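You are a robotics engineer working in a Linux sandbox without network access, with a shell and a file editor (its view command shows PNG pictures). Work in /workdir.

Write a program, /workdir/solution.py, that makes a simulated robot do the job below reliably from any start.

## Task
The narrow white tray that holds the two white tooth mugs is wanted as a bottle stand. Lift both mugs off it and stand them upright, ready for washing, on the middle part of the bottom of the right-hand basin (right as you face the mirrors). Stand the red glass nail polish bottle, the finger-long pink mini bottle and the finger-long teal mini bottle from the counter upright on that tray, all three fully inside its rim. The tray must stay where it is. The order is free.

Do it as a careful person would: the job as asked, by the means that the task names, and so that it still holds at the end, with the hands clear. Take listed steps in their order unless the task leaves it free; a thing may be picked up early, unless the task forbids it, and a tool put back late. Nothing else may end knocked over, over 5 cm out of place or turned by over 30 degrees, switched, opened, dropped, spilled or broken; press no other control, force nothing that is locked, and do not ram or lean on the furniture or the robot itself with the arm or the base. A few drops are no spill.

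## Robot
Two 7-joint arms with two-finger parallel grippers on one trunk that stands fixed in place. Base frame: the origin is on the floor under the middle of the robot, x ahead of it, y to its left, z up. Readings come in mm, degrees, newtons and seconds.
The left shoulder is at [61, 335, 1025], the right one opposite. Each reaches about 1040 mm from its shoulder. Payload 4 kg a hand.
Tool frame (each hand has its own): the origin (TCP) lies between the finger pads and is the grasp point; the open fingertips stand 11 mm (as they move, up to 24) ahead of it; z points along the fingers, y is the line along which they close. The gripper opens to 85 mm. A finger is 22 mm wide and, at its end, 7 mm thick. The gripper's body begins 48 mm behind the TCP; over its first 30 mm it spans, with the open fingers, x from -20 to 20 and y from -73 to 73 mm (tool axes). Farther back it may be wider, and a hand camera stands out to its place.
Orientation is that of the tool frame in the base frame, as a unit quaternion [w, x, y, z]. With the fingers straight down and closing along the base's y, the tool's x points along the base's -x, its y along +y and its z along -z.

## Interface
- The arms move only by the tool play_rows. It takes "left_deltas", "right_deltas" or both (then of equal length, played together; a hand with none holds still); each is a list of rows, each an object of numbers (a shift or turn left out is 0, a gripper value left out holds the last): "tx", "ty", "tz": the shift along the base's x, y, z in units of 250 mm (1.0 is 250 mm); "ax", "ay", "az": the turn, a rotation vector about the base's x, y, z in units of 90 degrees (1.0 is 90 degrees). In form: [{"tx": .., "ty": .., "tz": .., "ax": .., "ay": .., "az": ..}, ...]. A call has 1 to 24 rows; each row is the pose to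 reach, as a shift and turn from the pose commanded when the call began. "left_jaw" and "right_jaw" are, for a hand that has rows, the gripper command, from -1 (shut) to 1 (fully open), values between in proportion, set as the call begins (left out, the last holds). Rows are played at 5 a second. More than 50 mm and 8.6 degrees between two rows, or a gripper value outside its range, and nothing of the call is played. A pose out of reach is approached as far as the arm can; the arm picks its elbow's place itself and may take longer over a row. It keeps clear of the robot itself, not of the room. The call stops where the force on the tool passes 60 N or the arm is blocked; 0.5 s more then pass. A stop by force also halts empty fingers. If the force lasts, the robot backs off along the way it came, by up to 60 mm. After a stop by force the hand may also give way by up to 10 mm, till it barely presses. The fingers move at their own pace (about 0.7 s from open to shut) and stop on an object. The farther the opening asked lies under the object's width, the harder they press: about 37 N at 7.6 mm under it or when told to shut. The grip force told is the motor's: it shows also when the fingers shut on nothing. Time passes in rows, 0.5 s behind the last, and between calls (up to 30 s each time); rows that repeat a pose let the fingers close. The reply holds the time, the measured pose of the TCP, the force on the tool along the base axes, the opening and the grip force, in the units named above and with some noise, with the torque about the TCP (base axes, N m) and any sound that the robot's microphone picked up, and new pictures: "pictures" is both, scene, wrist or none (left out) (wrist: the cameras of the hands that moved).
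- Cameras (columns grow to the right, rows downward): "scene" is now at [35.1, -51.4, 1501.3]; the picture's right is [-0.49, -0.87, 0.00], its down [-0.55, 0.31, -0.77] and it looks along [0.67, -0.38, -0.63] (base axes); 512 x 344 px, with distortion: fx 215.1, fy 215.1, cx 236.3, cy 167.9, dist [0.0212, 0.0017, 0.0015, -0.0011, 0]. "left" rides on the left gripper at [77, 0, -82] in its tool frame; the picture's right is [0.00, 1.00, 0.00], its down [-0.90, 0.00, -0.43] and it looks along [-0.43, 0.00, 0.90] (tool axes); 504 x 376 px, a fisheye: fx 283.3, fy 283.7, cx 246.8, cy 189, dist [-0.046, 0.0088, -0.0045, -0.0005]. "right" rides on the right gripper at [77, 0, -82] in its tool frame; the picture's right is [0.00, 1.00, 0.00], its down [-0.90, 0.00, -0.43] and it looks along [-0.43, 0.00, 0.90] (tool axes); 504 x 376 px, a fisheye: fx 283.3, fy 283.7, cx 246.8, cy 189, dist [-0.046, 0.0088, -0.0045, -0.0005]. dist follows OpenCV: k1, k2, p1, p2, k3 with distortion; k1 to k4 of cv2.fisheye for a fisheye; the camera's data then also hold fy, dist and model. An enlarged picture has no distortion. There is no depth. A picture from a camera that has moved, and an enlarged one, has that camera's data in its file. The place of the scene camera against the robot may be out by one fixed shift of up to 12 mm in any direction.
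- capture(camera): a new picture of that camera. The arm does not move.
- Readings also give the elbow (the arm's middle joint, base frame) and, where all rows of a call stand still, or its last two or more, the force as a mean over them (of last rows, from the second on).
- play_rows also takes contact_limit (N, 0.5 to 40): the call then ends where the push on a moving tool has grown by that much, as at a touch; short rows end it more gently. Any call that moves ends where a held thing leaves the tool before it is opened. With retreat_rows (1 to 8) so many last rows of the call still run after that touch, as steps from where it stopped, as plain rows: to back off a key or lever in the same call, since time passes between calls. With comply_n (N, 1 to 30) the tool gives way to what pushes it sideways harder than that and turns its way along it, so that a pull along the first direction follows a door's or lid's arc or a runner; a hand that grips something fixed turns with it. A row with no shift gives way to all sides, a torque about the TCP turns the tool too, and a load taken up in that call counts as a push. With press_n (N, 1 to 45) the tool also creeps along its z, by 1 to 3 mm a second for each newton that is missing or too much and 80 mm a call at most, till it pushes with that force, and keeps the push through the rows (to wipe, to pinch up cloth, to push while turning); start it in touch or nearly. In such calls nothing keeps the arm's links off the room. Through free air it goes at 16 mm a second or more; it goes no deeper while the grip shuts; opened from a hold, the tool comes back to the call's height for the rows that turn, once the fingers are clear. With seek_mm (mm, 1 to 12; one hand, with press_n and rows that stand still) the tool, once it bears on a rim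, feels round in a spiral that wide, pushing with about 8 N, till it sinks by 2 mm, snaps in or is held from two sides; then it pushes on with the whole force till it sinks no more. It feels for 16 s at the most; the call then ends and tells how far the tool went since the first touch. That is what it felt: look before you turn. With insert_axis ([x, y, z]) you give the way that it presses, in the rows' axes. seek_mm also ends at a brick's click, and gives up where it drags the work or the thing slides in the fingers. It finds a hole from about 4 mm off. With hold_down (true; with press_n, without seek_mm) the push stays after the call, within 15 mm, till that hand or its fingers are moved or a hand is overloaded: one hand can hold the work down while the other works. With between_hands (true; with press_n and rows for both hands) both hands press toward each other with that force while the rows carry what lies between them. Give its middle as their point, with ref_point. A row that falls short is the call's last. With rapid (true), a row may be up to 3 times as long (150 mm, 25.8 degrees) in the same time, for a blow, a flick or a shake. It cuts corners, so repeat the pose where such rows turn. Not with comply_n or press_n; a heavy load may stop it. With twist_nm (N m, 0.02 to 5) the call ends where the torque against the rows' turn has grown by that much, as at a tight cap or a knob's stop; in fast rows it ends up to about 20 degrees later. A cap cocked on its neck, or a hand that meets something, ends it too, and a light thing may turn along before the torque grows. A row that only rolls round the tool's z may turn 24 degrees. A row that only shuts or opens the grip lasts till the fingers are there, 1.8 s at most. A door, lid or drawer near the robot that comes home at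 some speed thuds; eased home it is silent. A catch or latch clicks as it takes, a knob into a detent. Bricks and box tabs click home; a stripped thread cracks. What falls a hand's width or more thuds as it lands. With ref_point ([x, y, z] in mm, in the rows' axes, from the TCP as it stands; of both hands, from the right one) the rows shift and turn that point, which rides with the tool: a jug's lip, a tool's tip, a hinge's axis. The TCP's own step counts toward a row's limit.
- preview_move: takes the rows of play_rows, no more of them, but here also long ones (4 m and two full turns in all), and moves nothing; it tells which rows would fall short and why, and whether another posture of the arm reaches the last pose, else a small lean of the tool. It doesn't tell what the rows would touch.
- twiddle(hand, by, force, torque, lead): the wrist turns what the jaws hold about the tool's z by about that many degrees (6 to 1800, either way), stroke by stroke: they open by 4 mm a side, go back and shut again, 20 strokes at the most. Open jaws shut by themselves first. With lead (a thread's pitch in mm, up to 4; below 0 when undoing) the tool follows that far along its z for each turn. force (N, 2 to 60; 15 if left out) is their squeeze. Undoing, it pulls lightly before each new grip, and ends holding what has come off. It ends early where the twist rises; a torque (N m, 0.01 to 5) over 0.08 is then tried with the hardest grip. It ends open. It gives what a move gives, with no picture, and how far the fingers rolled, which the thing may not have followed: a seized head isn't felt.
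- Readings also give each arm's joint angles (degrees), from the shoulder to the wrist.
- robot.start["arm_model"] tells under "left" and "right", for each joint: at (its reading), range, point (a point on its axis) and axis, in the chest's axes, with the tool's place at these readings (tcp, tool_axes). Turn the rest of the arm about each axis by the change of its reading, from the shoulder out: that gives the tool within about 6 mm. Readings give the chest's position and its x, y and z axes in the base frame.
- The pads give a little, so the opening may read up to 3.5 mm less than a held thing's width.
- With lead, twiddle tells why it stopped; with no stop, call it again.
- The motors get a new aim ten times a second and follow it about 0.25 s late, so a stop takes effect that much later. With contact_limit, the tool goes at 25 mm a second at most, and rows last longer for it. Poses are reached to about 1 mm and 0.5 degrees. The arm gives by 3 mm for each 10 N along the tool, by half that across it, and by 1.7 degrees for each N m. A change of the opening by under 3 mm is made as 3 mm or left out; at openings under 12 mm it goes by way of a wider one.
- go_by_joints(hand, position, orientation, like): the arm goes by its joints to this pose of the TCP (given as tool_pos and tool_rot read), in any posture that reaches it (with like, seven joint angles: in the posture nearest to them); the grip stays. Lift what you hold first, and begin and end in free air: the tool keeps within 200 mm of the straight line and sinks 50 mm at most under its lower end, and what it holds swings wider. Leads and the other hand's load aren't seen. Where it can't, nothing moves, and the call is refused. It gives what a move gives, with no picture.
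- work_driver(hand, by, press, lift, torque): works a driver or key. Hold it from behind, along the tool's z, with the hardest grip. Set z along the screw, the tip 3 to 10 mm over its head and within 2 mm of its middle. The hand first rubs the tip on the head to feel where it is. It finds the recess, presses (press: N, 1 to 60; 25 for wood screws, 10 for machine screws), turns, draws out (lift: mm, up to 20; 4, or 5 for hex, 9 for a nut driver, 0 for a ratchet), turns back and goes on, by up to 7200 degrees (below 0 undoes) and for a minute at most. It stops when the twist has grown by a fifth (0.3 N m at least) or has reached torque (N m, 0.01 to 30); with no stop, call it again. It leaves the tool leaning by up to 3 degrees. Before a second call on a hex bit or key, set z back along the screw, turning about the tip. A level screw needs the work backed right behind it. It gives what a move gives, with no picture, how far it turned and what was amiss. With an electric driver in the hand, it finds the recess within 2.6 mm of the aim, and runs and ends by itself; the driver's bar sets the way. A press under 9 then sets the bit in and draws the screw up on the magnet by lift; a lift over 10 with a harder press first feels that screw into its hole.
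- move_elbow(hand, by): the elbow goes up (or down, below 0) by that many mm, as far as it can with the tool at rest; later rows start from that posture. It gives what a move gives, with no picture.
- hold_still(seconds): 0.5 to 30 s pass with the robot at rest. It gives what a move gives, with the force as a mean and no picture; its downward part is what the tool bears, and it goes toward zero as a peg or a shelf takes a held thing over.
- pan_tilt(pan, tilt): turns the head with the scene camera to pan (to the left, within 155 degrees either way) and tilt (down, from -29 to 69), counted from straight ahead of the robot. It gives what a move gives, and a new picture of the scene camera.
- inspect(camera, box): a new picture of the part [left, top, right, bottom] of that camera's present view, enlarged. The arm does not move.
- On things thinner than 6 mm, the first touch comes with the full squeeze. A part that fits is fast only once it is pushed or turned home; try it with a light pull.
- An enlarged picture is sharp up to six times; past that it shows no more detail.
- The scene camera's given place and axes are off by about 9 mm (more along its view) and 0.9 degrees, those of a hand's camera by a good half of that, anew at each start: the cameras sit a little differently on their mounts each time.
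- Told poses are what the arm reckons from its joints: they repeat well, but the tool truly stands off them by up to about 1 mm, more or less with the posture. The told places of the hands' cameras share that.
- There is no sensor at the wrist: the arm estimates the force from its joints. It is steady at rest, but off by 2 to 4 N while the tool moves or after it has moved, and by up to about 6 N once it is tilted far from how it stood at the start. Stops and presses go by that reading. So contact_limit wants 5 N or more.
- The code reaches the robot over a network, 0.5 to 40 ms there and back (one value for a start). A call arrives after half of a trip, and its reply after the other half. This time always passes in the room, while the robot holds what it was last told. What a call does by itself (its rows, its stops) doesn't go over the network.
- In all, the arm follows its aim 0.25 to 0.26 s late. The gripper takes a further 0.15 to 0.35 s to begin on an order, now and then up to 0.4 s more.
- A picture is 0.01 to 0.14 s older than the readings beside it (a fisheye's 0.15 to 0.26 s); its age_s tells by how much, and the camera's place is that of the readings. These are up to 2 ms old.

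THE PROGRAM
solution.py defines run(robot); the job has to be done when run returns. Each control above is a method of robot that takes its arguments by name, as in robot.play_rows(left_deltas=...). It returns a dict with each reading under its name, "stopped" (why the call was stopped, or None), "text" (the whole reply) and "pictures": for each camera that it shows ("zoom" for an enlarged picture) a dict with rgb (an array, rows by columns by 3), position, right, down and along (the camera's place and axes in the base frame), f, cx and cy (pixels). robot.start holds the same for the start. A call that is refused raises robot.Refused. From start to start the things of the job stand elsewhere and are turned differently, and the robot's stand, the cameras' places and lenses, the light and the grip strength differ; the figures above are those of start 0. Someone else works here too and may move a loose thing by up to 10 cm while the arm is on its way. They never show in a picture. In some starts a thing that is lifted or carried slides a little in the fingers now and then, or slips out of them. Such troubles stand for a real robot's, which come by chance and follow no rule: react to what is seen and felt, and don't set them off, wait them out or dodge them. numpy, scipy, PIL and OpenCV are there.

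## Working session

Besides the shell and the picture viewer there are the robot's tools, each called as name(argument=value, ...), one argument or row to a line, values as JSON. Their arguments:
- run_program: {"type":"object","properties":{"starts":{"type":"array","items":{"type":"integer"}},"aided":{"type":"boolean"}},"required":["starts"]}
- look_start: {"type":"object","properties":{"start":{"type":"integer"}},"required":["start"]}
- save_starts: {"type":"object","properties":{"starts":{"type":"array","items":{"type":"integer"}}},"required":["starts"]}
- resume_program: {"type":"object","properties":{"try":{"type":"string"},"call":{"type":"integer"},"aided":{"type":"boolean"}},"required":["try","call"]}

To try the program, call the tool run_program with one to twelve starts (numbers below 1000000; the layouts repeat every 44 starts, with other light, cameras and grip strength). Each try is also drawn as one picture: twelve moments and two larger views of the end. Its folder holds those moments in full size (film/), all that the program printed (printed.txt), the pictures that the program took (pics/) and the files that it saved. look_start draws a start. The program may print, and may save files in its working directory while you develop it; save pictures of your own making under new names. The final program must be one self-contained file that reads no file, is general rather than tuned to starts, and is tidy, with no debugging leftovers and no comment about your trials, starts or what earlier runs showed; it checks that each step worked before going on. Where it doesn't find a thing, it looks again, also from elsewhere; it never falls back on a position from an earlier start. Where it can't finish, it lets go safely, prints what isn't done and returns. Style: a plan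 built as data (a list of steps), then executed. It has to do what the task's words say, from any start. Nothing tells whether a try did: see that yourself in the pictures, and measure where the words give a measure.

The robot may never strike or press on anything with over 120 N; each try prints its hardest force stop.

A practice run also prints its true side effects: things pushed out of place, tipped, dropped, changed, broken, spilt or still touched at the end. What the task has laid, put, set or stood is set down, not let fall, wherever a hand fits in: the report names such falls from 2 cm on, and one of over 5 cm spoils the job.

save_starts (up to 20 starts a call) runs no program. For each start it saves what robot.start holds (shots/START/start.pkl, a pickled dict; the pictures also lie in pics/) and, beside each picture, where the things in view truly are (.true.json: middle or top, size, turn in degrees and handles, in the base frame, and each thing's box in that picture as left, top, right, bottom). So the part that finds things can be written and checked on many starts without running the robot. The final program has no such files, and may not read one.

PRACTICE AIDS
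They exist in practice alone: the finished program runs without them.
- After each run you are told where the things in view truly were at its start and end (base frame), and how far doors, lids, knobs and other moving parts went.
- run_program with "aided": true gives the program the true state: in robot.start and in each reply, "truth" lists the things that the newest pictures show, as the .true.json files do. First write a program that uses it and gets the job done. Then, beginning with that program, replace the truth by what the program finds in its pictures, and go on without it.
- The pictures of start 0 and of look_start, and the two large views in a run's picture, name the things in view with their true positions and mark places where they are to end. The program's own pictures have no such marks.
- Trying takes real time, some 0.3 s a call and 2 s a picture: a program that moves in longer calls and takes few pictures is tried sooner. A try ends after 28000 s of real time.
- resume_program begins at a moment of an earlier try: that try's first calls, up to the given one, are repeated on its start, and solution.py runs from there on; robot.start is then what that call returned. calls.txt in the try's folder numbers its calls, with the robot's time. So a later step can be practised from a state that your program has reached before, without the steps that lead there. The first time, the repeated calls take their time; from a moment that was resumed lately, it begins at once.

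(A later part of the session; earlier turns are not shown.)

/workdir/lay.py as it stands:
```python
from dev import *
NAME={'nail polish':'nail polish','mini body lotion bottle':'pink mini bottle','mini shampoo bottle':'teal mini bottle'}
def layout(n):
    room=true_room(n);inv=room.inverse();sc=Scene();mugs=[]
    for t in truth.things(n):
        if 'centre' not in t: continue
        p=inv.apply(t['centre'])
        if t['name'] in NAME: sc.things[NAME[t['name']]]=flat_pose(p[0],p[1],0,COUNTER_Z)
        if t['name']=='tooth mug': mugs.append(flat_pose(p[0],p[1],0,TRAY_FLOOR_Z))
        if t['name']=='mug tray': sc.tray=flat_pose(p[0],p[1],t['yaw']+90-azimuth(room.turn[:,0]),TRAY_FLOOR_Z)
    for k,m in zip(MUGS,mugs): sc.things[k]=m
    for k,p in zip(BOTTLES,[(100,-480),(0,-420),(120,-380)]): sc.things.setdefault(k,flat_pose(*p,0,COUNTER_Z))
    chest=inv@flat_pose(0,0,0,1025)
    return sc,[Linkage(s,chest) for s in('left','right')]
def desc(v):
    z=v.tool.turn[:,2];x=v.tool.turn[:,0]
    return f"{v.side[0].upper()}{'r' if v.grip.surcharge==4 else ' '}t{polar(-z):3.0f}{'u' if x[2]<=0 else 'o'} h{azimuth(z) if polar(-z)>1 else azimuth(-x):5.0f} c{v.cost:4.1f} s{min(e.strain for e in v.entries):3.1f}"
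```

```bash
cd /workdir && cat src/e_space.py dbg.py build.sh ed.py
```

```text
# ---------------------------------------------------------------- room to move in

FURNITURE_BOXES = (
    ((COUNTER_FRONT_U, -1200, 0), (400, 1200, COUNTER_Z)),
    ((WALL_U, -1200, 0), (400, 1200, 2500)),
    ((-1500, -1300, 0), (400, -1100, 2500)),
    ((-1500, 1020, 0), (400, 1200, 2500)),
    ((BASIN_FRONT_U, OTHER_BASIN_V - BASIN_HALF_V, 0), (400, 1200, LEDGE_Z)),
    ((100, OTHER_BASIN_V - 160, 0), (400, 1200, 1100)),
    ((-105, BASIN_HALF_V, 0), (400, 1200, 860)),           # a rag between the basins
    ((COUNTER_FRONT_U, -1200, 0), (400, -635, 905)),       # a hair dryer and other clutter
    ((170, -1200, 0), (400, -680, 1100)),
)
FURNITURE_RODS = (
    ((170, -5, 1006), (105, -5, 1002), 12),                # the tap's spout and lever
    ((105, -5, 1002), (80, -5, 980), 12),
    ((175, -5, 1052), (132, -5, 1048), 12),
    ((200, -100, 935), (235, -335, 935), 14),              # a squeegee on the ledge
    ((220, -215, 940), (283, -225, 1105), 16),
    ((248, -596, 825), (248, -660, 825), 25),              # the dryer's plug
)
HOLLOW_PROFILES = (                                        # outward direction, then (distance, z) from foot to rim
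    ((-1, 0), ((0, BOTTOM_Z), (72, BOTTOM_Z), (92, 860), (100, LEDGE_Z))),
    ((1, 0), ((100, BOTTOM_Z), (122, 860), (LEDGE_FRONT_U, LEDGE_Z))),
    *(((0, side), ((160, BOTTOM_Z), (211, 857), (278, LEDGE_Z))) for side in (-1, 1)),
)
TOWEL_HOOK = np.array([270.0, 268.0, 1490.0])
TOWEL_HEM = np.array([[280, 160, 1113], [225, 173, 997], [193, 198, 1019], [167, 243, 1055], [192, 298, 1055],
                      [278, 311, 985], [281, 370, 1105]], float)
TOWEL_WAIST = np.array([[278, 198, 1240], [225, 193, 1240], [195, 211, 1240], [167, 236, 1240], [155, 301, 1240],
                        [241, 325, 1240], [282, 342, 1240]], float)


def to_box(points, low, high):
    outside = np.maximum(np.float32(low) - points, points - np.float32(high))
    return np.sqrt(np.square(np.maximum(outside, 0)).sum(-1)) + np.minimum(outside.max(-1), 0)


def to_rod(points, start, end, radius):
    offset, along = points - np.float32(start), np.float32(end) - np.float32(start)
    offset = offset - np.clip(offset @ along / (along @ along), 0, 1)[..., None] * along
    return np.sqrt(np.square(offset).sum(-1)) - radius


def to_cylinder(points, low, high, radius, bore=-np.inf):
    from_axis = np.hypot(points[..., 0], points[..., 1])
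    radial = np.maximum(from_axis - radius, bore - from_axis)
    axial = np.maximum(low - points[..., 2], points[..., 2] - high)
    return np.hypot(np.maximum(radial, 0), np.maximum(axial, 0)) + np.minimum(np.maximum(radial, axial), 0)


def hollow_walls():
    """The planes that bound the basin's hollow, as inward normals and offsets."""
    normals, offsets = [], []
    for outward, profile in HOLLOW_PROFILES:
        for (near, low), (far, high) in zip(profile, profile[1:]):
            normals.append(unit(np.r_[np.multiply(outward, low - high), far - near]))
            offsets.append(normals[-1] @ np.r_[np.multiply(outward, near), low])
    return np.float32(normals), np.float32(offsets)


def to_furniture(points):
    normals, offsets = hollow_walls()
    aside = to_box(points[..., :2], (BASIN_FRONT_U + 35, 35 - BASIN_HALF_V), (WALL_U, BASIN_HALF_V - 35)) - 30
    block = to_box(np.stack([aside, points[..., 2]], -1), (-900, 0), (0, LEDGE_Z - 5)) - 5
    parts = [np.maximum(block, (points @ normals.T - offsets).min(-1)),
             to_cylinder(points - np.float32(PLUG), -20, 21, PLUG_RADIUS + 2),
             to_cylinder(points - np.float32(TAP), -10, 143, 25)]
    parts += [to_box(points, *box) for box in FURNITURE_BOXES] + [to_rod(points, *rod) for rod in FURNITURE_RODS]
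    for v in MIRROR_VS:
        beside = np.hypot(points[..., 1] - v, np.maximum(MIRROR_ROUND_Z - points[..., 2], 0)) - MIRROR_RADIUS
        parts.append(np.maximum(beside, MIRROR_U - points[..., 0]))
    return np.min(parts, 0)


@functools.cache
def towel_sheet():
    """Points all over the towel that hangs between the mirrors."""
    hem, waist = (np.concatenate([np.linspace(a, b, 16) for a, b in zip(ring, ring[1:])])
                  for ring in (TOWEL_HEM, TOWEL_WAIST))
    return np.concatenate([np.linspace(hem, waist, 24), np.linspace(waist, TOWEL_HOOK, 12)]).reshape(-1, 3)


class DistanceField:
    """A distance function, tabulated inside a box."""

    def __init__(self, exact, low, high, step):
        self.exact, self.low, self.step = exact, np.float32(low), step
        axes = [np.arange(a, b, step) for a, b in zip(low, high)]
        self.table = np.stack([exact(np.float32(grid([u], *axes[1:]))) for u in axes[0]]).reshape([len(a) for a in axes])

    def __call__(self, points):
        cells = (points - self.low) / self.step
        values = map_coordinates(self.table, np.moveaxis(cells, -1, 0), order=1, cval=np.nan)
        beyond = np.isnan(values)
        if beyond.any():
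            values[beyond] = self.exact(points[beyond])
        return values


@functools.cache
def furniture_field():
    return DistanceField(to_furniture, (-500, -800, 790), (310, 560, 1460), 7.0)


@functools.cache
def towel_field():
    sheet = cKDTree(towel_sheet())
    near = DistanceField(lambda points: np.minimum(sheet.query(points, distance_upper_bound=100)[0], 100),
                         (50, 60, 890), (310, 470, 1560), 7.0)
    near.exact = lambda points: 100.0
    return near


def sight_gaps(distances, eye, points):
    """How closely the line of sight to each point passes what a distance field describes."""
    return distances(np.float32(np.linspace(eye, points, 40))).min(0)


def finger_tip(width):
    """How far the fingertips stand ahead of the grasp point."""
    return np.sqrt(57.5 ** 2 - (width / 2 - 5.5) ** 2) - 33


def finger_balls(width):
    """Balls (x, y, z, radius; tool frame) that fill both fingers at this opening."""
    half, tip = width / 2, finger_tip(width)
    balls = [(x, half + 3.5, tip - back, 3.5) for x in (-7.5, 0, 7.5) for back in (3.5, 11, 19)]
    balls += [(x, half + 6.5, tip - back, 6.5) for x in (-4.5, 4.5) for back in (22, 32)]
    balls += [(x, half + 8, tip - 44.5, 7) for x in (-12, 0, 12)]
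    balls += [(x, y, z, 9) for x in (-5, 5) for y, z in np.linspace((half + 25.7, tip - 51), (30 + 0.4 * width, -85), 3)]
    balls += [(x, half / 2 + 10, tip / 2 - 60, 7) for x in (-12, 12)]
    return np.float32(balls + [(x, -y, z, radius) for x, y, z, radius in balls])


def finger_blocks(width):
    """The corners of blocks (tool frame) that cover what the hand's own camera sees of it."""
    half, tip = width / 2, finger_tip(width)
    blocks = [grid([-11, 11], [half, half + 7], [tip, tip - 38]),
              grid([-7, 7], [half + 6, half + 14], [tip - 10, tip - 50]),
              np.r_[grid([-20, 20], [half + 1, half + 15], [tip - 38, tip - 48]), grid([-20, 20], [5, 20], [-85])],
              np.r_[grid([-14, 14], [half + 8, half + 34], [tip - 44, tip - 54]), grid([-14, 14], [25, 40 + 0.4 * width], [-88])],
              grid([-20, 20], [0, 28], [-48, -85])]
    return blocks + [block * [1, -1, 1] for block in blocks]


BODY_BALLS = np.float32(
    [(x, y, -62, 14) for x in (-6, 6) for y in (-16, 16)]
    + [(0, y, -100, 34) for y in (-10, 10)] + [(0, 0, z, 42) for z in (-130, -160)]
    + [(0, 0, z, 48) for z in (-195, -230, -270, -309)]
    + [(-42, y, z, 14) for y in (-10, 10) for z in (-74, -95)]
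    + [(x, y, z, 15) for x in (70, 86) for y in (-12, 12) for z in (-77, -92)] + [(50, 0, -105, 20)]
    + [(60, y, -165, 24) for y in (-25, 0, 25)])


def hand_balls(*widths):
    return np.concatenate([finger_balls(width) for width in widths] + [BODY_BALLS])


def thing_balls(shape, pose):
    """Balls that line a thing's surface."""
    balls = []
    for low, high, radius in shape.solids:
        size = min(radius, 8.0)
        for height in np.linspace(low + size, high - size, max(2, round((high - low) / 18))):
            ring = circle(UP * height, radius - size, max(1, round((radius - size) / 2)))[0]
            balls.append(np.c_[pose.apply(ring), np.full(len(ring), size)])
    return np.float32(np.concatenate(balls))


def carried(balls, places, turns):
    """The balls' middles under each of many poses."""
    return balls[:, :3] @ np.swapaxes(np.float32(turns), -1, -2) + np.float32(places)[..., None, :]


def to_thing(points, shape, pose):
    local = (points - np.float32(pose.place)) @ np.float32(pose.turn)
    return np.min([to_cylinder(local, *solid, shape.bore) for solid in shape.solids], 0)


@dataclass
class Scene:
    """What is known of the loose things."""
    things: dict = field(default_factory=dict)
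    tray: Pose = None
    failures: list = field(default_factory=list)           # tool poses at which something went wrong
    slack: float = 0.0                                     # how much farther off the furniture is taken to be

    def moved(self, name, pose=None):
        """A copy with that thing at another pose, or taken away."""
        things = {other: place for other, place in self.things.items() if other != name}
        return replace(self, things=things if pose is None else {**things, name: pose})

    def gaps(self, points, radii):
        """For each hard thing, the least gap between it and each set of balls."""
        gaps = [furniture_field()(points) + self.slack]
        gaps += [to_thing(points, SHAPES[name], pose) for name, pose in self.things.items()]
        if self.tray is not None:
            local = (points - np.float32(self.tray.place)) @ np.float32(self.tray.turn)
            corner = np.array([TRAY_HALF_LENGTH, TRAY_HALF_WIDTH, TRAY_RIM_Z - TRAY_FLOOR_Z])
            gaps[0] = np.minimum(gaps[0], to_box(local, -corner, corner))
        return np.array([(gap - radii).min(-1) for gap in gaps])

    def risk(self, balls, places, turns):
        """What it costs to have these balls at each pose: little in free air, more in the towel, most near hard things."""
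        points = carried(balls, places, turns)
        gaps, cloth = self.gaps(points, balls[:, 3]), (towel_field()(points) - balls[:, 3]).min(-1)
        hard = np.where(gaps > 1.0, 14 * np.exp(-np.maximum(gaps, 0) / 6), np.inf)
        return hard.sum(0) + np.square(np.maximum(15 - cloth, 0) / 14)




# ======================================================================== development harness
import pickle, time, traceback
np.set_printoptions(precision=1, suppress=True, linewidth=170)
_LOG, _T0, _REC, _DRAW, _TRUTH, _G = [], time.time(), [], [], [], globals()
_print = print
def log(*a):
    _LOG.append(f"[{len(_REC)}] " + " ".join(f"{x:.2f}" if isinstance(x, float) else str(x) for x in a))
    if _G.get("_ECHO"): _print(_LOG[-1])
def print(*a):
    log("PRINT", *a); _print(f"[{len(_REC)}]", *a)

class _Recorder:
    def __init__(s, robot): s.r, s.start, s.Refused = robot, robot.start, robot.Refused
    def __getattr__(s, name):
        def f(**k):
            try: reply = getattr(s.r, name)(**k)
            except s.r.Refused as e:
                _REC.append((name, k, str(e))); log("REFUSED", name, str(e)); raise
            _REC.append((name, k, reply))
            if reply.get("stopped"): log("STOPPED", name, reply["stopped"][:110])
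            if reply.get("pictures") and "truth" in reply:
                t = reply["truth"]; _TRUTH[:] = t["things"] if isinstance(t, dict) else t
            for line in reply["text"].splitlines():
                if "sound" in line.lower() or "heard" in line.lower(): log("SOUND", line[:120])
            return reply
        return f

def _wrap(owner, name, after):
    inner = owner[name] if isinstance(owner, dict) else getattr(owner, name)
    def outer(*a, **k):
        t = time.time(); r = inner(*a, **k); after(r, time.time() - t, *a, **k); return r
    if isinstance(owner, dict): owner[name] = outer
    else: setattr(owner, name, outer)

_TRUE_NAME = {"first mug": "tooth mug", "second mug": "tooth mug", "nail polish": "nail polish", "pink mini bottle": "mini body lotion bottle", "teal mini bottle": "mini shampoo bottle", "tray": "mug tray"}
def _true(name, middle):
    found = [(_JOB.rig.room.inverse().apply(t["centre"]), t) for t in _TRUTH if t["name"] == _TRUE_NAME[name] and "centre" in t]
    return min(found, key=lambda f: np.linalg.norm(f[0] - middle)) if found else (None, None)
def _err(name, middle):
    p, t = _true(name, middle)
    return "" if t is None else f"ERR {middle - p} tilt{t.get('tilt')}"
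def _desc(v):
    z, x = v.tool.turn[:, 2], v.tool.turn[:, 0]
    return f"{v.side} sur{v.grip.surcharge:.0f} t{polar(-z):.0f}{'u' if x[2] <= 0 else 'o'} h{azimuth(z) if polar(-z) > 1 else azimuth(-x):.0f} c{v.cost:.1f} at{v.tool.place} empty{v.empty_way.ravel().round().astype(int).tolist()} loaded{v.loaded_way.ravel().round().astype(int).tolist()}"
def _mark(view, find, tag):
    if _G.get("_ECHO"): _DRAW.append((len(_REC), tag, view.picture, view.pose, view.free.copy(), find, list(_TRUTH), _JOB.rig.room))
def _name(shape): return next(n for n, s in SHAPES.items() if s is shape)
def _f(tag):
    def after(r, dt, view, *a, **k):
        if r.score > 0.6 or len(a[2]) == 400:
            log(tag, _name(r.shape), r.pose.place, f"e{r.edges:.2f} c{r.colours:.2f} s{r.score:.2f}", _err(_name(r.shape), r.pose.apply(UP * r.shape.height / 2)))
            _mark(view, r, tag)
    return after
for _n, _t in (("find_standing", "stand"), ("find_lying", "lie")): _wrap(_G, _n, _f(_t))
def _near(r, dt, view, scene, name, *a):
    k = _true(name, r.middle)[0]; far = k is not None and np.linalg.norm((k - r.middle)[:2]) > 3.5
    if r.in_sight < 0.6 or far: log(f"   in sight {r.in_sight:.2f} score {r.score:.2f} blended", _err(name, r.middle))
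_wrap(_G, "find_near", _near)
def _tray(r, dt, view, *a):
    t = _true("tray", r[0].place)[1]
    log("tray", r[0].place, float(azimuth(r[0].turn[:, 0])), r[1], _err("tray", r[0].place + 2 * UP), "" if t is None else f"yaw {wrap(azimuth(_JOB.rig.room.turn @ r[0].turn[:, 0]) - t['yaw'] - 90, 180):.1f}")
    _mark(view, r[0], "tray")
_wrap(_G, "find_tray", _tray)
def _follow(r, dt, s, view):
    hand = next(h for h in _JOB.hands.values() if h.load); half = UP * hand.load.shape.height / 2
    lost = r is None; r = r or s.held
    d = r @ s.held.inverse(); p, t = _true(hand.load.name, (hand.pose @ r).apply(half)); text = ""
    if t: text = f"TRUE shift {hand.pose.inverse().apply(p) - s.held.apply(half)} tilt {t.get('tilt')} (est {polar((hand.pose @ r).turn[:, 2]):.1f})"
    log("held", hand.load.name, "LOST" if lost else "", f"n{len(s.points)} shift {r.apply(half) - s.held.apply(half)} swivel {to_vector(d.turn)[1]:.1f} q0 0 w{hand.width}", text)
    _mark(view, (s.points, d), "held")
_wrap(Imprint, "follow", _follow)
def _imprint(r, dt, s, view, shape, held, tool):
    hand = next(h for h in _JOB.hands.values() if h.load); half = UP * shape.height / 2
    p, t = _true(hand.load.name, (hand.pose @ held).apply(half))
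    log("imprint", len(s.points), "" if t is None else f"TRUE shift {hand.pose.inverse().apply(p) - held.apply(half)} tilt {t.get('tilt')}")
    _mark(view, (s.points, flat_pose(0, 0)), "held")
_wrap(Imprint, "__init__", _imprint)
_wrap(_G, "find_vanity", lambda r, dt, *a: log("vanity", r[0].place, float(azimuth(r[0].turn[:, 0])), r[1]))
_wrap(_G, "refit_basin", lambda r, dt, view: (log("refit", r[0].place, float(azimuth(r[0].turn[:, 0])), r[1]), _mark(view, r[0], "basin")))
_wrap(_G, "camera_error", lambda r, dt, *a: log("camera", r.place))
_wrap(_G, "make_plan", lambda r, dt, *a: log("PLAN", f"{dt:.0f}s", [(s.name[:6], *s.spot.place[:2].round().tolist()) for s in r if s.action == "leave"]))
_wrap(Router, "route", lambda r, dt, s, *a: (r is None or dt > 1.5 or len(r) > 2) and log("route", s.linkage.side, f"{dt:.1f}s", r and [x.pose.place.round().tolist() for x in r]))
_wrap(Hand, "swing", lambda r, dt, s, stop, *a: np.abs(stop.angles - s.angles).max() > 12 and log("posture off", stop.angles.round(), s.angles.round()))
_wrap(Hand, "set_opening", lambda r, dt, s, w: w < 80 and log("opening", float(w), "->", s.width, "F", s.reading("ft_force"), s.pose.place))
_wrap(Hand, "glide", lambda r, dt, s, p, **k: (r or k.get("stride")) and log("glide", (r or "")[:25], s.pose.place - p.place, "F", s.reading("ft_force"), s.angles.round()))
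_wrap(Job, "__init__", lambda r, dt, s, robot: _G.__setitem__("_JOB", s))
def _room(r, dt, s):
    t = [t for t in _TRUTH if t["name"] == "far basin"]
    log("room", s.rig.room.place, float(azimuth(s.rig.room.turn[:, 0])), f"TRUE at {s.rig.room.inverse().apply(t[0]['top'])} yaw {t[0]['yaw']}" if t else "")
_wrap(Job, "find_basin", _room)
_wrap(Job, "survey", lambda r, dt, s: log("SURVEY", f"{dt:.0f}s", {n[:6]: p.place.round().tolist() + [round(polar(p.turn[:, 2]))] for n, p in s.scene.things.items()}))
_wrap(Job, "go_to_take", lambda r, dt, s, name, spot: log("TAKE", name, _desc(r)))
_wrap(Job, "go_to_leave", lambda r, dt, s, hand, spot: log("LEAVE", hand.load.name, spot.place, _desc(r[0])))
_run = run
def _resumed(robot):
    if all(c in robot.start.get("pictures", {}) for c in ("left", "right", "scene")): return
    s = dict(robot.play_rows(left_deltas=[{"tz": 0.0}] * 5, right_deltas=[{"tz": 0.0}] * 5, left_jaw=1, right_jaw=1)); s.update(robot.hold_still(seconds=1))
    s["pictures"] = {c: robot.capture(camera=c)["pictures"][c] for c in ("left", "right", "scene")}
    return {**robot.start, **s}
def run(robot):
    recorder = _Recorder(robot); recorder.start = _resumed(robot) or robot.start
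    try: _run(recorder)
    except Exception:
        if _G.get("_ECHO"): raise
        print(traceback.format_exc())
    if _G.get("_ECHO"): return
    _print(f"calls {len(_REC)} real {time.time() - _T0:.0f}s")
    open("log.txt", "w").write("\n".join(_LOG) + "\n")
    pickle.dump((recorder.start, _REC), open("rec.pkl", "wb"))
#!/bin/bash
cd /workdir
if [ "$1" = final ]; then cat src/[a-y]_*.py > solution.py; else cat src/[a-y]_*.py dbg.py > solution.py; fi
python -c "import ast;ast.parse(open('/workdir/solution.py').read())"
def sub(p,old,new):
    p='src/'+p+'.py' if '/' not in p and not p.endswith('.py') else p
    s=open(p).read(); assert s.count(old)==1,(p,s.count(old),old[:60]); open(p,'w').write(s.replace(old,new))
```

```bash
cd /workdir && ls runs | tail -15; cat lg.py; python lg.py 027_start50 0 400 'PRINT|PLAN|TAKE|LEAVE|SURVEY|route' | cut -c1-260 | head -90; cat t50b.py; cat state.py
```

```text
025_start40
025_start41
025_start42
025_start43
026_start37
027_start32
027_start39
027_start50
027_start55
027_start57
027_start61
027_start62
027_start66
027_start77
027_start81
"""python lg.py RUN [from] [to] [regex]: the log without weak or far-off finds"""
import sys,re
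lo=int(sys.argv[2]) if len(sys.argv)>2 else 0;hi=int(sys.argv[3]) if len(sys.argv)>3 else 10**6
pat=sys.argv[4] if len(sys.argv)>4 else '.'
L=open('runs/'+sys.argv[1]+'/log.txt').read().splitlines()
for k,l in enumerate(L):
    m=re.match(r'\[(\d+)\]',l)
    if not m or not lo<=int(m[1])<=hi or not re.search(pat,l): continue
    s=re.search(r' s(\d\.\d+)',l)
    if s and float(s[1])<1 and not (k+1<len(L) and 'PRINT' in L[k+1]): continue
    if re.search(r'\] (opening [1-9]|STOPPED play_rows.*as much as)',l): continue
    l=re.sub(r' +',' ',l).replace('[ ','[').replace(' ]',']').replace(' mini bottle','').replace('first mug','mug').replace('nail polish','polish').replace('. ',' ').replace('.]',']').replace(' tilt0','')
    print(l[:200])
[21] SURVEY 35s {'first ': [167.0, 83.0, 929.0, 0], 'second': [230.0, 102.0, 929.0, 0], 'nail p': [114.0, -461.0, 813.0, 0], 'pink m': [18.0, -400.0, 813.0, 0], 'teal m': [-40.0, -395.0, 813.0, 0]}
[21] PLAN 49s [('first ', 30.0, -108.0), ('second', -26.0, -45.0), ('pink m', -10.0, 65.0), ('pink m', 46.0, -10.0), ('nail p', -43.0, 7.0), ('teal m', 0.0, 0.0)]
[22] route left 9.4s None
[22] route left 8.1s None
[24] TAKE mug left sur4 t27o h-35 c4.5 at[147.6 65.7 1001.8] empty[-24, 17, 58, -114, 17, 78] loaded[0, 0, 22, -86, 60, 90]
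[64] PRINT the mug keeps sliding in the fingers
[90] PRINT the mug keeps sliding in the fingers
[99] LEAVE mug [15 115 827] left sur4 t37o h-117 c2.7 at[-6.1 130 904.1] empty[8, 17, 62, 8, 17, 142] loaded[0, 0, 60, 0, 0, 130]
[123] SURVEY 16s {'first ': [-5.0, 86.0, 827.0, 0], 'second': [229.0, 104.0, 929.0, 0], 'nail p': [114.0, -461.0, 813.0, 0], 'pink m': [18.0, -400.0, 813.0, 0], 'teal m': [-40.0, -394.0, 813.0, 0]}
[123] PLAN 8s [('second', 30.0, -108.0), ('pink m', 50.0, -520.0), ('pink m', 46.0, -10.0), ('nail p', -43.0, 7.0), ('teal m', 0.0, 0.0)]
[126] TAKE second mug left sur0 t38o h-10 c4.4 at[228.9 104 981] empty[-39, 7, 51, -129, 7, 71] loaded[0, 0, 22, -113, 20, 71]
[149] LEAVE second mug [30 -108 827] left sur0 t39o h-50 c0.7 at[28.5 -106.2 879.2] empty[-26, 31, 51, -52, 62, 101] loaded[0, 0, 22, -50, 60, 119]
[164] route right 3.4s None
[164] route right 2.8s None
[164] route right 3.4s None
[164] route right 3.5s None
[164] route right 2.7s None
[164] route right 2.6s None
[164] route right 2.6s None
[164] route right 2.9s None
[164] route right 3.6s None
[164] route right 4.1s None
[164] route right 3.1s None
[164] route right 2.6s None
[164] route right 2.6s None
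[164] route right 2.8s None
[164] route right 3.1s None
[164] route right 3.3s None
[164] route right 3.0s None
[164] route right 4.1s None
[164] route right 2.6s None
[164] route right 2.5s None
[164] PRINT no hand can bring the pink to its place
[174] SURVEY 33s {'first ': [-2.0, 85.0, 827.0, 0], 'second': [30.0, -108.0, 827.0, 0], 'nail p': [113.0, -461.0, 813.0, 0], 'pink m': [17.0, -401.0, 813.0, 0], 'teal m': [-41.0, -395.0, 813.0, 0]}
[174] PLAN 8s [('pink m', 50.0, -520.0), ('pink m', 46.0, -10.0), ('nail p', -43.0, 7.0), ('teal m', 0.0, 0.0)]
[178] route right 3.2s None
[178] route right 3.5s None
[178] route right 3.3s None
[178] route right 3.8s None
[178] route right 3.3s None
[178] route right 3.4s None
[178] route right 4.0s None
[178] route right 3.3s None
[178] route right 3.4s None
[178] route right 3.5s None
[178] route right 3.4s None
[178] route right 3.7s None
[178] route right 3.5s None
[178] route right 3.0s None
[178] route right 3.0s None
[178] route right 3.7s None
[178] route right 4.1s None
[178] route right 3.1s None
[178] route right 3.1s None
[178] route right 3.1s None
[178] PRINT no hand can bring the pink to its place
[188] SURVEY 19s {'first ': [-3.0, 84.0, 827.0, 0], 'second': [29.0, -108.0, 827.0, 0], 'nail p': [114.0, -461.0, 813.0, 0], 'pink m': [18.0, -400.0, 813.0, 0], 'teal m': [-40.0, -394.0, 813.0, 0]}
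[188] PLAN 8s [('pink m', 50.0, -520.0), ('pink m', 46.0, -10.0), ('nail p', -43.0, 7.0), ('teal m', 0.0, 0.0)]
[192] route right 3.1s None
[192] route right 3.3s None
[192] route right 3.3s None
[192] route right 3.4s None
[192] route right 3.3s None
[192] route right 3.3s None
[192] route right 3.3s None
[192] route right 3.2s None
[192] route right 3.3s None
[192] route right 3.3s None
[192] route right 3.4s None
[192] route right 3.4s None
[192] route right 3.2s None
[192] route right 3.3s None
[192] route right 3.2s None
[192] route right 3.0s None
[192] route right 3.1s None
[192] route right 3.2s None
[192] route right 3.2s None
[192] route right 3.1s None
[192] PRINT no hand can bring the pink to its place
[202] SURVEY 21s {'first ': [-3.0, 84.0, 827.0, 0], 'second': [29.0, -108.0, 827.0, 0], 'nail p': [114.0, -461.0, 813.0, 0], 'pink m': [18.0, -400.0, 813.0, 0], 'teal m': [-40.0, -395.0, 813.0, 0]}
[202] PLAN 8s [('pink m', 50.0, -520.0), ('pink m', 46.0, -10.0), ('nail p', -43.0, 7.0), ('teal m', 0.0, 0.0)]
[206] route right 3.3s None
[206] route right 3.2s None
[206] route right 3.2s None
[206] route right 3.3s None
[206] route right 3.4s None
[206] route right 3.2s None
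[206] route right 3.2s None
[206] route right 3.4s None
[206] route right 3.4s None
from lay import *
import state,inspect
J=state.load(globals(),'027_start50',163);sc=J.scene;L=J.linkages;name='pink mini bottle'
spot=flat_pose(50,-520,z=COUNTER_Z)
opts=list(itertools.islice(ways_to_bring(L,sc,name,spot),60))
print([(round(c,1),t.side[0],round(t.entries[0].angles[5])) for c,t,l in opts])
take=opts[0][1];hand=J.hands['right']
R=Router(hand.linkage,sc,hand_balls(hand.width),J.other(hand).linkage.links(J.other(hand).angles))
start=Stop(hand.pose,hand.angles);H=R.hubs(start,take.entries[0]);print(len(H),sum(h.strain==4 for h in H),np.histogram([h.angles[5] for h in H],[-120,-60,-30,0,30,60,120])[0])
calls=[];f=R.is_free
def is_free(a,b):
    r=f(a,b);calls.append((r,a.angles[5],b.angles[5]));return r
R.is_free=is_free;t=time.time();print(R.route(start,take.entries),time.time()-t);C=np.array(calls);print(len(C),C[:,0].sum(),np.histogram(C[C[:,0]>0,2],[-120,-60,-30,0,30,60,120])[0])
"""python state.py RUN N: replay up to call N and dump the job's state; load(RUN,N) rebuilds it with the current source"""
import sys,types,pickle,os,numpy as np
def dump(run,n):
    from replay import Fake,End
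    m=types.ModuleType('sol');sys.modules['sol']=m;G=m.__dict__
    exec(compile(open('runs/'+run+'/solution.py').read(),'sol','exec'),G);G['_ECHO']=True;G['_print']=lambda *a:None
    try: G['run'](Fake('runs/'+run,n))
    except End: pass
    J=G['_JOB'];P=lambda p:None if p is None else (p.place,p.turn)
    loads={s:(h.load.name,P(h.load.grip.held),h.load.grip.width,h.load.grip.play,h.load.grip.surcharge,P(h.load.origin)) for s,h in J.hands.items() if h.load}
    pickle.dump(dict(things={k:P(p) for k,p in J.scene.things.items()},tray=P(J.scene.tray),fail=[P(p) for p in J.scene.failures],room=P(J.rig.room),
        readings=J.rig.readings,cams={s:P(h.camera) for s,h in J.hands.items()},loads=loads),open(f'runs/{run}/state{n}.pkl','wb'))
def load(G,run,n):
    f=f'runs/{run}/state{n}.pkl'
    if not os.path.exists(f): dump(run,n)
    d=pickle.load(open(f,'rb'));P=lambda p:None if p is None else G['Pose'](*p)
    J=G['Job'].__new__(G['Job']);J.rig=G['Rig'].__new__(G['Rig']);J.rig.readings=d['readings'];J.rig.room=P(d['room']);J.hands={}
    for s in ('left','right'):
        h=J.hands[s]=G['Hand'].__new__(G['Hand']);h.rig,h.side,h.load,h.parked,h.way_out,h.camera=J.rig,s,None,False,[],P(d['cams'][s])
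        if s in d['loads']: l=d['loads'][s];h.load=G['Load'](l[0],G['Grip'](P(l[1]),*l[2:5]),P(l[5]))
    J.scene=G['Scene']({k:P(p) for k,p in d['things'].items()},P(d['tray']),[P(p) for p in d['fail']]);return J
if __name__=='__main__': dump(sys.argv[1],int(sys.argv[2]))
```

```bash
cd /workdir && cat src/c_view.py src/d_find.py
```

```text
# ---------------------------------------------------------------- pictures

class View:
    """A picture with its camera's pose (axes: right, down, along) in some frame."""

    def __init__(self, picture, pose, faintest=0.004):
        self.picture, self.pose, self.faintest = picture, pose, faintest
        self.rgb = np.asarray(picture["rgb"], np.float32)
        self.focal = np.array([picture["f"], picture.get("fy", picture["f"])], np.float32)
        self.centre = np.array([picture["cx"], picture["cy"]], np.float32)
        self.size = np.array(self.rgb.shape[1::-1])
        self.free = np.full(self.rgb.shape[:2], 1e4, np.float32)      # how far each pixel sees before something known
        self.colours, self.spread_edges = {}, {}

    @staticmethod
    def told_pose(picture):
        left, _, right = np.linalg.svd(np.array([picture[k] for k in ("right", "down", "along")], float).T)
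        return Pose(np.array(picture["position"], float), left @ right)

    def blunted(self, faintest):
        """The same view, blind to edges that are fainter than this."""
        view = View(self.picture, self.pose, faintest)
        view.free = self.free
        return view

    def lens(self, local):
        """Pixels of points given in the camera's own axes."""
        x, y, z = local[..., 0], local[..., 1], local[..., 2]
        k = [float(c) for c in self.picture.get("dist", ())]
        if self.picture.get("model") == "fisheye":
            radius = np.hypot(x, y) + 1e-6
            angle = np.minimum(np.arctan2(radius, z), 1.3)
            square = angle * angle
            scale = angle * (1 + square * (k[0] + square * (k[1] + square * (k[2] + square * k[3])))) / radius
            a, b = x * scale, y * scale
        else:
            z = np.maximum(z, 1e-2)
            a, b = np.clip(x / z, -4, 4), np.clip(y / z, -4, 4)
            if k:
                square = np.minimum(a * a + b * b, 3.0)
                scale = 1 + square * (k[0] + square * (k[1] + square * k[4]))
                a, b = (a * scale + 2 * k[2] * a * b + k[3] * (square + 2 * a * a),
                        b * scale + k[2] * (square + 2 * b * b) + 2 * k[3] * a * b)
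        return np.stack([a, b], -1) * self.focal + self.centre

    def local(self, points):
        return (np.asarray(points, np.float32) - self.pose.place.astype(np.float32)) @ self.pose.turn.astype(np.float32)

    def project(self, points):
        return self.lens(self.local(points))

    def pixels_per_mm(self, point):
        return self.focal[0] / np.linalg.norm(point - self.pose.place)

    @staticmethod
    def sample(image, pixels, order=cv2.INTER_LINEAR):
        flat = pixels.reshape(-1, 2).astype(np.float32)
        count = len(flat)
        flat = np.concatenate([flat, np.zeros((-count % 1024, 2), np.float32)]).reshape(-1, 1024, 2)
        values = cv2.remap(image, flat, None, order)
        return values.reshape((-1,) + image.shape[2:])[:count].reshape(pixels.shape[:-1] + image.shape[2:])

    def hide(self, points, depth=None):
        """Note that the hull of these points covers what lies behind it."""
        local = self.local(points)
        local = local[local[:, 2] > 10]
        if len(local):
            cover = np.full_like(self.free, 1e4)
            hull = cv2.convexHull(np.round(self.lens(local)).astype(np.int32))
            cv2.fillConvexPoly(cover, hull, float(local[:, 2].mean() if depth is None else depth))
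            self.free = np.minimum(self.free, cv2.erode(cover, np.ones((3, 3))))

    def sees(self, pixels, local):
        return ramp(self.sample(self.free, pixels, order=cv2.INTER_NEAREST) - local[..., 2], -2, 2)

    def thin_edges(self):
        """The picture's edges as double-angle direction vectors; a clear edge has length 1."""
        smooth = cv2.GaussianBlur(np.sqrt(self.rgb + 4), (0, 0), 1.0)
        gx, gy = (cv2.Sobel(smooth, cv2.CV_32F, *order, scale=1 / 8) for order in ((1, 0), (0, 1)))
        xx, yy, xy = (gx * gx).mean(2), (gy * gy).mean(2), (gx * gy).mean(2)
        direction = np.dstack([xx - yy, 2 * xy])
        strength = np.sqrt(np.linalg.norm(direction, axis=2))
        angle = np.arctan2(direction[..., 1], direction[..., 0]) / 2
        step = np.dstack([np.cos(angle), np.sin(angle)])
        here = grid(np.arange(self.size[1]), np.arange(self.size[0]))[:, ::-1].reshape(step.shape)
        ridge = (strength >= self.sample(strength, here + step)) & (strength > self.sample(strength, here - step))
        noise = 3 * np.percentile(strength, 30) + self.faintest
        weight = ridge * strength ** 2 / (strength ** 2 + noise ** 2)
        return (unit(direction) * weight[..., None]).astype(np.float32)

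    def edges(self, blur):
        """The same, spread over so many pixels."""
        blur = round(max(float(blur), 0.8), 1)
        if blur not in self.spread_edges:
            self.spread_edges[blur] = cv2.GaussianBlur(self.thin_edges, (0, 0), blur) * (2.3 * blur)
        return self.spread_edges[blur]

    def match(self, points, tangents, shown, blur, local=False, foreshorten=False):
        """How well each outline (one per row of points) lies on the picture's edges, from 0 to about 1."""
        if not local:
            points, tangents = self.local(points), np.float32(tangents) @ np.float32(self.pose.turn)
        pixels = self.lens(points)
        along = self.lens(points + tangents) - pixels
        dx, dy = along[..., 0], along[..., 1]
        square = dx * dx + dy * dy + 1e-9
        found = self.sample(self.edges(blur), pixels)
        agree = (found[..., 0] * (dy * dy - dx * dx) - found[..., 1] * 2 * dx * dy) / square
        if foreshorten:
            shown = shown * np.minimum(1.3 * np.sqrt(square) * points[..., 2] / self.focal[0], 1)
        shown = np.broadcast_to(shown, agree.shape)
        seen = shown * self.sees(pixels, points)
        return (np.clip(agree, -0.3, 1.25) * seen).sum(-1) / (0.75 * seen.sum(-1) + 0.2 * shown.sum(-1) + 0.03 * agree.shape[-1])


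def in_chunks(score, guesses, *args):
    return np.concatenate([score(guesses[i:i + 1500], *args) for i in range(0, len(guesses), 1500)])


def peaks(guesses, scores, apart, count):
    """The best guesses that lie at least apart (a value per column) from each other."""
    scores, best = scores.copy(), []
    while len(best) < count and np.isfinite(scores.max()):
        best.append(guesses[scores.argmax()])
        scores[(np.abs(guesses - best[-1]) < apart).all(1)] = -np.inf
    return best


def polish_guess(score, guess, spread, blurs, samples=160):
    """Climb to the nearest peak of score(guesses, blur) while the edges get sharper."""
    random = np.random.default_rng(0)
    guess, cover = np.array(guess, float), np.diag(np.square(np.asarray(spread, float)))
    for blur in np.repeat(blurs, 3):
        tries = random.multivariate_normal(guess, cover, samples, method="eigh")
        tries[0] = guess
        elite = tries[np.argsort(-score(tries, blur))[:samples // 10]]
        cover = 0.2 * cover + (elite - guess).T @ (elite - guess) / len(elite)
        guess = elite.mean(0)
    return guess, float(score(guess[None], blurs[-1])[0])


# ---------------------------------------------------------------- outlines

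def line(start, end, count):
    points = np.linspace(start, end, count)
    return points, np.tile(unit(points[-1] - points[0]), (count, 1))


def rounded_box(half_u, half_v, radius, z, step):
    """Points and tangents round a level rectangle with round corners."""
    pieces = []
    for quarter in range(4):
        a, b = (half_u, half_v) if quarter % 2 == 0 else (half_v, half_u)
        angles = np.radians(np.arange(0.5, count := max(2, round(1.57 * radius / step))) * 90 / count)
        ring = np.stack([np.cos(angles), np.sin(angles), 0 * angles], 1)
        arc = (ring * radius + [a - radius, b - radius, z], np.cross(UP, ring))
        side = line([a, radius - b, z], [a, b - radius, z], max(2, round(2 * (b - radius) / step)))
        pieces += [(p @ about_z(90 * quarter).T, t @ about_z(90 * quarter).T) for p, t in (side, arc)]
    return joined(pieces)


def joined(pieces):
    return tuple(np.concatenate(part) for part in zip(*pieces))


def laid_out(points, guesses, shift=True):
    """Model points under each guess of (u, v, yaw)."""
    turned = points @ np.swapaxes(about_z(guesses[:, 2]), 1, 2)
    return turned + guesses[:, None, :3] * [1, 1, 0] if shift else turned


def finger_outline(width):
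    """The edges of both open pads that the hand's own camera sees against the background."""
    pieces = []
    for side in (-1, 1):
        inner, outer = side * width / 2, side * (width / 2 + 6.6)
        pieces += [line([-11, inner, -24], [-11, inner, 6], 16),
                   line([-7, inner, 11.4], [7, inner, 11.4], 12),
                   line([10.25, inner + side, 9.7], [10.25, outer - side, 9.7], 10),
                   line([11, outer, 0], [11, outer, 7], 6)]
    return joined(pieces)


def camera_error(view, width):
    """How a hand camera truly sits, against its told pose, from where its fingers show (view: tool frame)."""
    points, tangents = finger_outline(width)
    points, tangents = view.local(points), tangents @ view.pose.turn
    behind = points + np.cross(tangents, unit(points)) * 1.5
    ahead = 2 * points - behind
    usual = np.array([4.0, 4.0, 8.0, 1.0])
    grey = cv2.GaussianBlur(view.rgb.mean(2), (0, 0), 1.0)

    def score(errors, blur):
        turns = about_z(errors[:, 3])
        moved = [(p - errors[:, None, :3]) @ turns for p in (points, behind, ahead)]
        one, other = (view.sample(grey, view.lens(p)) for p in moved[1:])
        contrast = np.minimum(np.abs(one - other) / (one + other + 1), 0.4).mean(1)
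        return (view.match(moved[0], tangents @ turns, 1.0, blur, local=True) + contrast
                - 0.002 * np.square(errors / usual).sum(1))

    steps = np.arange(-12, 12.1, 1.0)
    guesses = grid(steps, steps, np.arange(-21, 21.1, 1.5), [0])
    guess = guesses[in_chunks(score, guesses, 2.0).argmax()]
    error = polish_guess(score, guess, [1, 1, 1.5, 0.6], (2.0, 1.4, 1.0, 1.0), 300)[0]
    return Pose(error[:3], about_z(error[3]))


# ---------------------------------------------------------------- finding the basin

def circle(centre, radius, count, first=(1, 0, 0), second=(0, 1, 0), span=(0, 360)):
    angles = np.radians(np.linspace(*span, count, endpoint=False) + (span[1] - span[0]) / count / 2)[:, None]
    return (centre + radius * (np.cos(angles) * first + np.sin(angles) * second),
            np.cos(angles) * second - np.sin(angles) * first)


def basin_outline(step, v=0.0):
    points, tangents = rounded_box((BASIN_BACK_U - BASIN_FRONT_U) / 2, BASIN_HALF_V, BASIN_CORNER, LEDGE_Z - 3, step)
    return points + [(BASIN_BACK_U + BASIN_FRONT_U) / 2, v, 0], tangents


def vanity_outline(step):
    pieces = [line(*([COUNTER_FRONT_U, v, COUNTER_Z - 50] for v in (-800, 800)), round(800 / step))]
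    for basin_v, mirror_v, apart in zip((0.0, OTHER_BASIN_V), MIRROR_VS, (step, 2 * step)):
        pieces += [basin_outline(apart, basin_v), circle(PLUG + [0, basin_v, 0], PLUG_RADIUS, round(400 / apart)),
                   circle(np.array([MIRROR_U, mirror_v, MIRROR_ROUND_Z]), MIRROR_RADIUS - 3, round(1000 / apart),
                          (0, 1, 0), (0, 0, 1), (170, 370))]
    return joined(pieces)


def find_vanity(view):
    """The right-hand basin's frame in a wide picture (view: base frame), and how well it fits."""
    grey = cv2.GaussianBlur(view.rgb.mean(2), (0, 0), 1.5)
    dark = ramp(grey / np.median(grey), 0.7, 0.5)
    towel = np.c_[np.full(9, 200.0), grid([225, 260, 295], [1100, 1170, 1240])]

    def scorer(step):
        points, tangents = vanity_outline(step)

        def score(guesses, blur):
            placed, along = laid_out(points, guesses), laid_out(tangents, guesses, shift=False)
            cue = 0.12 * view.sample(dark, view.project(laid_out(towel, guesses))).mean(1)
            if guesses.shape[1] == 3:
                return view.match(placed, along, 1.0, blur) + cue
            placed = placed + guesses[:, None, 3:4] * UP
            turns = view.pose.turn @ from_vector(np.c_[guesses[:, 4:], np.zeros(len(guesses))])
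            return (view.match((placed - view.pose.place) @ turns, along @ turns, 1.0, blur, local=True) + cue
                    - 0.003 * np.square(guesses[:, 3:] / [12, 0.6, 0.6]).sum(1))
        return score

    guesses = grid(np.arange(0, 1000, 18), np.arange(-900, 901, 18), np.arange(-44, 45, 4))
    distance = np.hypot(guesses[:, 0], guesses[:, 1])
    guesses = guesses[(distance > 480) & (distance < 950)]
    guesses[:, 2] += np.degrees(np.arctan2(guesses[:, 1], guesses[:, 0]))
    fine = scorer(20)
    fits = [polish_guess(fine, np.r_[guess, 0, 0, 0], [10, 10, 2, 8, 0.4, 0.4], (3.0, 2.0, 1.4, 1.0))
            for guess in peaks(guesses, in_chunks(scorer(50), guesses, 3.5), [50, 50, 10], 8)]
    guess, quality = max(fits, key=lambda fit: fit[1])
    return flat_pose(*guess[:3]), quality


def refit_basin(view):
    """A correction of the basin's frame from a close picture (view: the frame believed so far), and how well it fits.

    It goes by the dark plug and by the rim, except for its rounded front, which shows no clear edge.
    """
    rim, gap = basin_outline(10), circle(PLUG, PLUG_RADIUS, 24, span=(100, 260))
    rim = [part[rim[0][:, 0] > BASIN_FRONT_U + 20] for part in rim]
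    on_plug = np.concatenate([circle(PLUG, radius, count)[0] for radius, count in ((8, 6), (17, 12), (25, 18))])
    round_plug = circle(PLUG, PLUG_RADIUS + 13, 36)[0]
    light = np.log(cv2.GaussianBlur(view.rgb.mean(2), (0, 0), 1.5) + 8)

    def score(guesses, blur):
        inner, outer = (view.sample(light, view.project(laid_out(points, guesses))) for points in (on_plug, round_plug))
        usual = np.median(outer, 1, keepdims=True)
        darkness = np.clip(usual - inner, 0, 0.35).mean(1) - np.abs(outer - usual).mean(1)
        return darkness + sum(view.match(laid_out(points, guesses), laid_out(tangents, guesses, shift=False), 1.0, blur)
                              for points, tangents in (rim, gap)) / 2

    steps = np.arange(-90, 91, 5)
    guesses = grid(steps, steps, np.arange(-6, 6.1, 1.2))
    start = guesses[in_chunks(score, guesses, 3.0).argmax()]
    guess, quality = polish_guess(score, start, [3, 3, 0.7], (3.0, 2.0, 1.5))
    return flat_pose(*guess), quality


# ---------------------------------------------------------------- finding the things

def colour_maps(view):
    """For each colour name, how much each pixel looks like it, with the white furniture as the reference."""
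    if not view.colours:
        rgb = cv2.GaussianBlur(view.rgb, (0, 0), 1.0)
        some = rgb[::3, ::3].reshape(-1, 3)
        light = some.mean(1)
        white = np.median(some[(light >= np.percentile(light, 65)) & (light <= np.percentile(light, 95))], 0)
        logs = np.log((rgb + 8) / (white + 8))
        red, blue, level = logs[..., 0] - logs[..., 1], logs[..., 2] - logs[..., 1], logs.mean(2)
        grey = ramp(np.hypot(red, blue), 0.24, 0.14)
        view.colours = {
            "teal": ramp(red, -0.14, -0.28) * ramp(np.abs(blue - 0.04) + 0.25 * red, 0.1, 0.02),
            "pink": ramp(red, 0.1, 0.2) * ramp(blue - 0.1 * red, -0.01, 0.03) * ramp(level + 0.5 * red, -0.8, -0.55)
                    * ramp(red, 0.95, 0.75),
            "red": ramp(red, 0.22, 0.38) * ramp(level, -0.35, -0.55) * ramp(blue - 0.15 * red, 0.08, 0.02),
            "dark": ramp(level, -0.6, -0.9),
            "towel": ramp(level - blue, -0.42, -0.58) * ramp(np.abs(red - 0.1), 0.24, 0.16) * ramp(blue, -0.02, 0.06),
            "pale": ramp(level, -0.85, -0.55) * grey,
        }
    return view.colours


class Facing:
    """A round thing at many guesses, each with axes toward the eye, to the side and along the thing."""

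    def __init__(self, view, shape, feet, axes):
        self.view, self.shape, self.feet = view, shape, np.float32(feet)[:, None]
        to_eye = view.pose.place - feet
        self.eye_height = np.float32((to_eye * axes).sum(1, keepdims=True))
        front = to_eye - axes * self.eye_height + 1e-4
        self.distance = np.float32(np.linalg.norm(front, axis=1, keepdims=True))
        self.axes = np.float32(np.stack([unit(front), np.cross(axes, unit(front)), axes], 1))

    def stack(self, *parts):
        return np.stack(np.broadcast_arrays(*parts, self.distance)[:3], -1).astype(np.float32)

    def off_axis(self, points, height):
        """How far from the axis the eye's ray to each point passes this height; endless if it ends before."""
        part = (self.eye_height - height) / (self.eye_height - points[..., 2] + 1e-4)
        off = np.hypot(self.distance + part * (points[..., 0] - self.distance), part * points[..., 1])
        return np.where((part > 0) & (part < 1) & (np.abs(points[..., 2] - height) > 3), off, np.inf)

    def uncovered(self, points):
        return np.all([self.off_axis(points, height) > radius for height, radius in self.shape.sections], 0)

    def outline(self):
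        """Points and tangents of its edges, and how much each of them counts."""
        points, tangents, shown = [], [], []
        for low, high, low_radius, high_radius in self.shape.flanks:
            count = round((high - low) / 3.5)
            heights, radii = np.linspace(low, high, count), np.linspace(low_radius, high_radius, count)
            flare = (high_radius - low_radius) / (high - low)
            front = np.clip((low_radius + flare * (self.eye_height - low)) / self.distance, -0.95, 0.95)
            for side in (np.sqrt(1 - front ** 2), -np.sqrt(1 - front ** 2)):
                points.append(self.stack(radii * front, radii * side, heights))
                tangents.append(self.stack(flare * front, flare * side, np.ones(count)))
                shown.append(self.uncovered(points[-1]))
        for height, radius, facing, weight in self.shape.rings:
            angles = np.linspace(-np.pi, np.pi, max(12, round(1.3 * radius)), endpoint=False)
            points.append(self.stack(radius * np.cos(angles), radius * np.sin(angles), height))
            tangents.append(self.stack(-np.sin(angles), np.cos(angles), 0))
            if facing == "inside":
                shown.append(weight * (self.off_axis(points[-1], self.shape.height) < self.shape.bore - 1))
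            else:
                whole = {"up": self.eye_height > height, "down": self.eye_height < height, "out": False}[facing]
                near_half = np.cos(angles) > radius / self.distance + 0.1
                shown.append(weight * ((near_half | whole) & self.uncovered(points[-1])))
        return self.feet + np.concatenate(points, 1) @ self.axes, np.concatenate(tangents, 1) @ self.axes, np.concatenate(shown, 1)

    def share_seen(self):
        points, _, shown = self.outline()
        local = self.view.local(points)
        return (shown * self.view.sees(self.view.lens(local), local)).sum(1) / shown.sum(1)

    def edge_match(self, blur):
        return self.view.match(*self.outline(), blur, foreshorten=True)

    def colour_match(self, trust):
        """How well its colour bands show, with none of the telling colour beside them.

        Bands that can't be seen along its axis count as much as trust.
        """
        view, maps, telling = self.view, colour_maps(self.view), self.shape.bands[0][0]
        sums = np.zeros((2, 2, len(self.feet))) + np.array([0.2 * trust, 0.2])[:, None]
        for colour, low, high, radius, slope, weight in self.shape.bands:
            heights, across = grid(np.linspace(low, high, 3), [-0.6, 0, 0.6]).T
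            points = self.stack(radius * np.sqrt(1 - across ** 2), radius * across, heights)
            local = view.local(self.feet + points @ self.axes)
            pixels = view.lens(local)
            facing = (self.distance - radius + slope * self.eye_height) / (np.abs(self.eye_height) + 1)
            exposed = self.uncovered(points) * ramp(facing, 0.12, 0.36)
            seen = view.sees(pixels, local) * exposed
            value = view.sample(maps[colour], pixels)
            if colour == telling != "pale":
                beside = self.stack(0, (self.shape.radius + 6) * np.sign(across + 0.1), heights)
                spilt = view.sample(maps[colour], view.project(self.feet + beside @ self.axes))
                value = value - 0.8 * spilt * self.uncovered(beside)
            sums[:1 + (colour == telling)] += weight * np.mean([value * seen, 0.7 * seen + 0.3 * exposed], 2)
        of_all, of_telling = sums[:, 0] / sums[:, 1]
        return np.minimum(of_all, 2 * of_telling)


def fit_thing(view, shape, placing, guesses, spread, trust):
    """The best pose of a thing, its edge match and its colour match; placing maps guesses to feet and axes.

    A thing that is trusted to be about there may show a little too high or low, since the camera may be off.
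    """
    def facing(some):
        feet, axes = placing(some[:, :-1])
        return Facing(view, shape, feet + some[:, -1:] * UP, axes)

    def score(some, blur):
        seen = facing(some)
        return (seen.edge_match(blur) + (1 - trust) * shape.colour_weight * seen.colour_match(trust)
                - 0.005 * np.square(some[:, -1]))

    colours = in_chunks(lambda some: Facing(view, shape, *placing(some)).colour_match(trust), guesses)
    guesses = guesses[colours >= min(0.3, np.sort(colours)[-min(500, len(colours))])]
    wide = float(np.clip(0.7 * spread[0] * view.pixels_per_mm(placing(guesses)[0].mean(0)), 1.5, 5.0))
    guesses, spread = combined(guesses, (-2.5, 0, 2.5) if trust else (0,)), np.r_[spread, 1.2 if trust else 0.01]
    fits = [polish_guess(score, start, spread, (wide, (wide + 1.2) / 2, 1.2), 100)
            for start in peaks(guesses, in_chunks(score, guesses, wide), 4 * spread, len(spread))]
    best = max(fits, key=lambda fit: fit[1])[0][None]
    (foot,), (axis,), seen = *placing(best[:, :-1]), facing(best)
    return axis_pose(foot, axis), float(seen.edge_match(1.2)[0]), float(seen.colour_match(trust)[0])


def axis_pose(foot, axis):
    """The frame of a round thing: z along its axis and, unless it stands upright, y level."""
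    level = np.cross(UP, axis)
    level = unit(level) if np.linalg.norm(level) > 0.02 else unit(np.cross(axis, [1.0, 0, 0]))
    return Pose(np.array(foot, float), np.stack([np.cross(level, axis), level, axis], 1))


def hide_thing(view, shape, pose, depth=None):
    for low, high, radius in shape.solids:
        view.hide(pose.apply(np.concatenate([circle(UP * height, radius + 1, 24)[0] for height in (low, high)])), depth)


def tray_outline():
    length, width, corner = TRAY_HALF_LENGTH, TRAY_HALF_WIDTH, TRAY_CORNER
    rings = [rounded_box(length - inset, width - inset, corner - inset, z, 6.0)
             for inset, z in ((0.3, TRAY_RIM_Z - 0.5), (TRAY_WALL, TRAY_RIM_Z - 0.3), (2.5, LEDGE_Z))]
    return (*joined(rings), np.concatenate([np.full(len(ring[0]), i == 2) for i, ring in enumerate(rings)]))


def fit_tray(view, guesses):
    """The tray's pose (x along its length) among guesses of (u, v, yaw), and how well it fits."""
    points, tangents, underside = tray_outline()

    def score(some, blur):
        placed, along = laid_out(points, some), laid_out(tangents, some, shift=False)
        facing = (np.cross(along, UP) * (view.pose.place - placed)).sum(2) > 0
        return view.match(placed, along, facing | ~underside, blur)

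    wide = float(np.clip(2.2 * view.pixels_per_mm(np.r_[guesses[:, :2].mean(0), TRAY_RIM_Z]), 1.5, 5.0))
    fits = [polish_guess(score, start, [3, 3, 4], (wide, (wide + 1.2) / 2, 1.2), 120)
            for start in peaks(guesses, in_chunks(score, guesses, wide), [10, 10, 15], 5)]
    guess, quality = max(fits, key=lambda fit: fit[1])
    return flat_pose(*guess, z=TRAY_FLOOR_Z), quality
```

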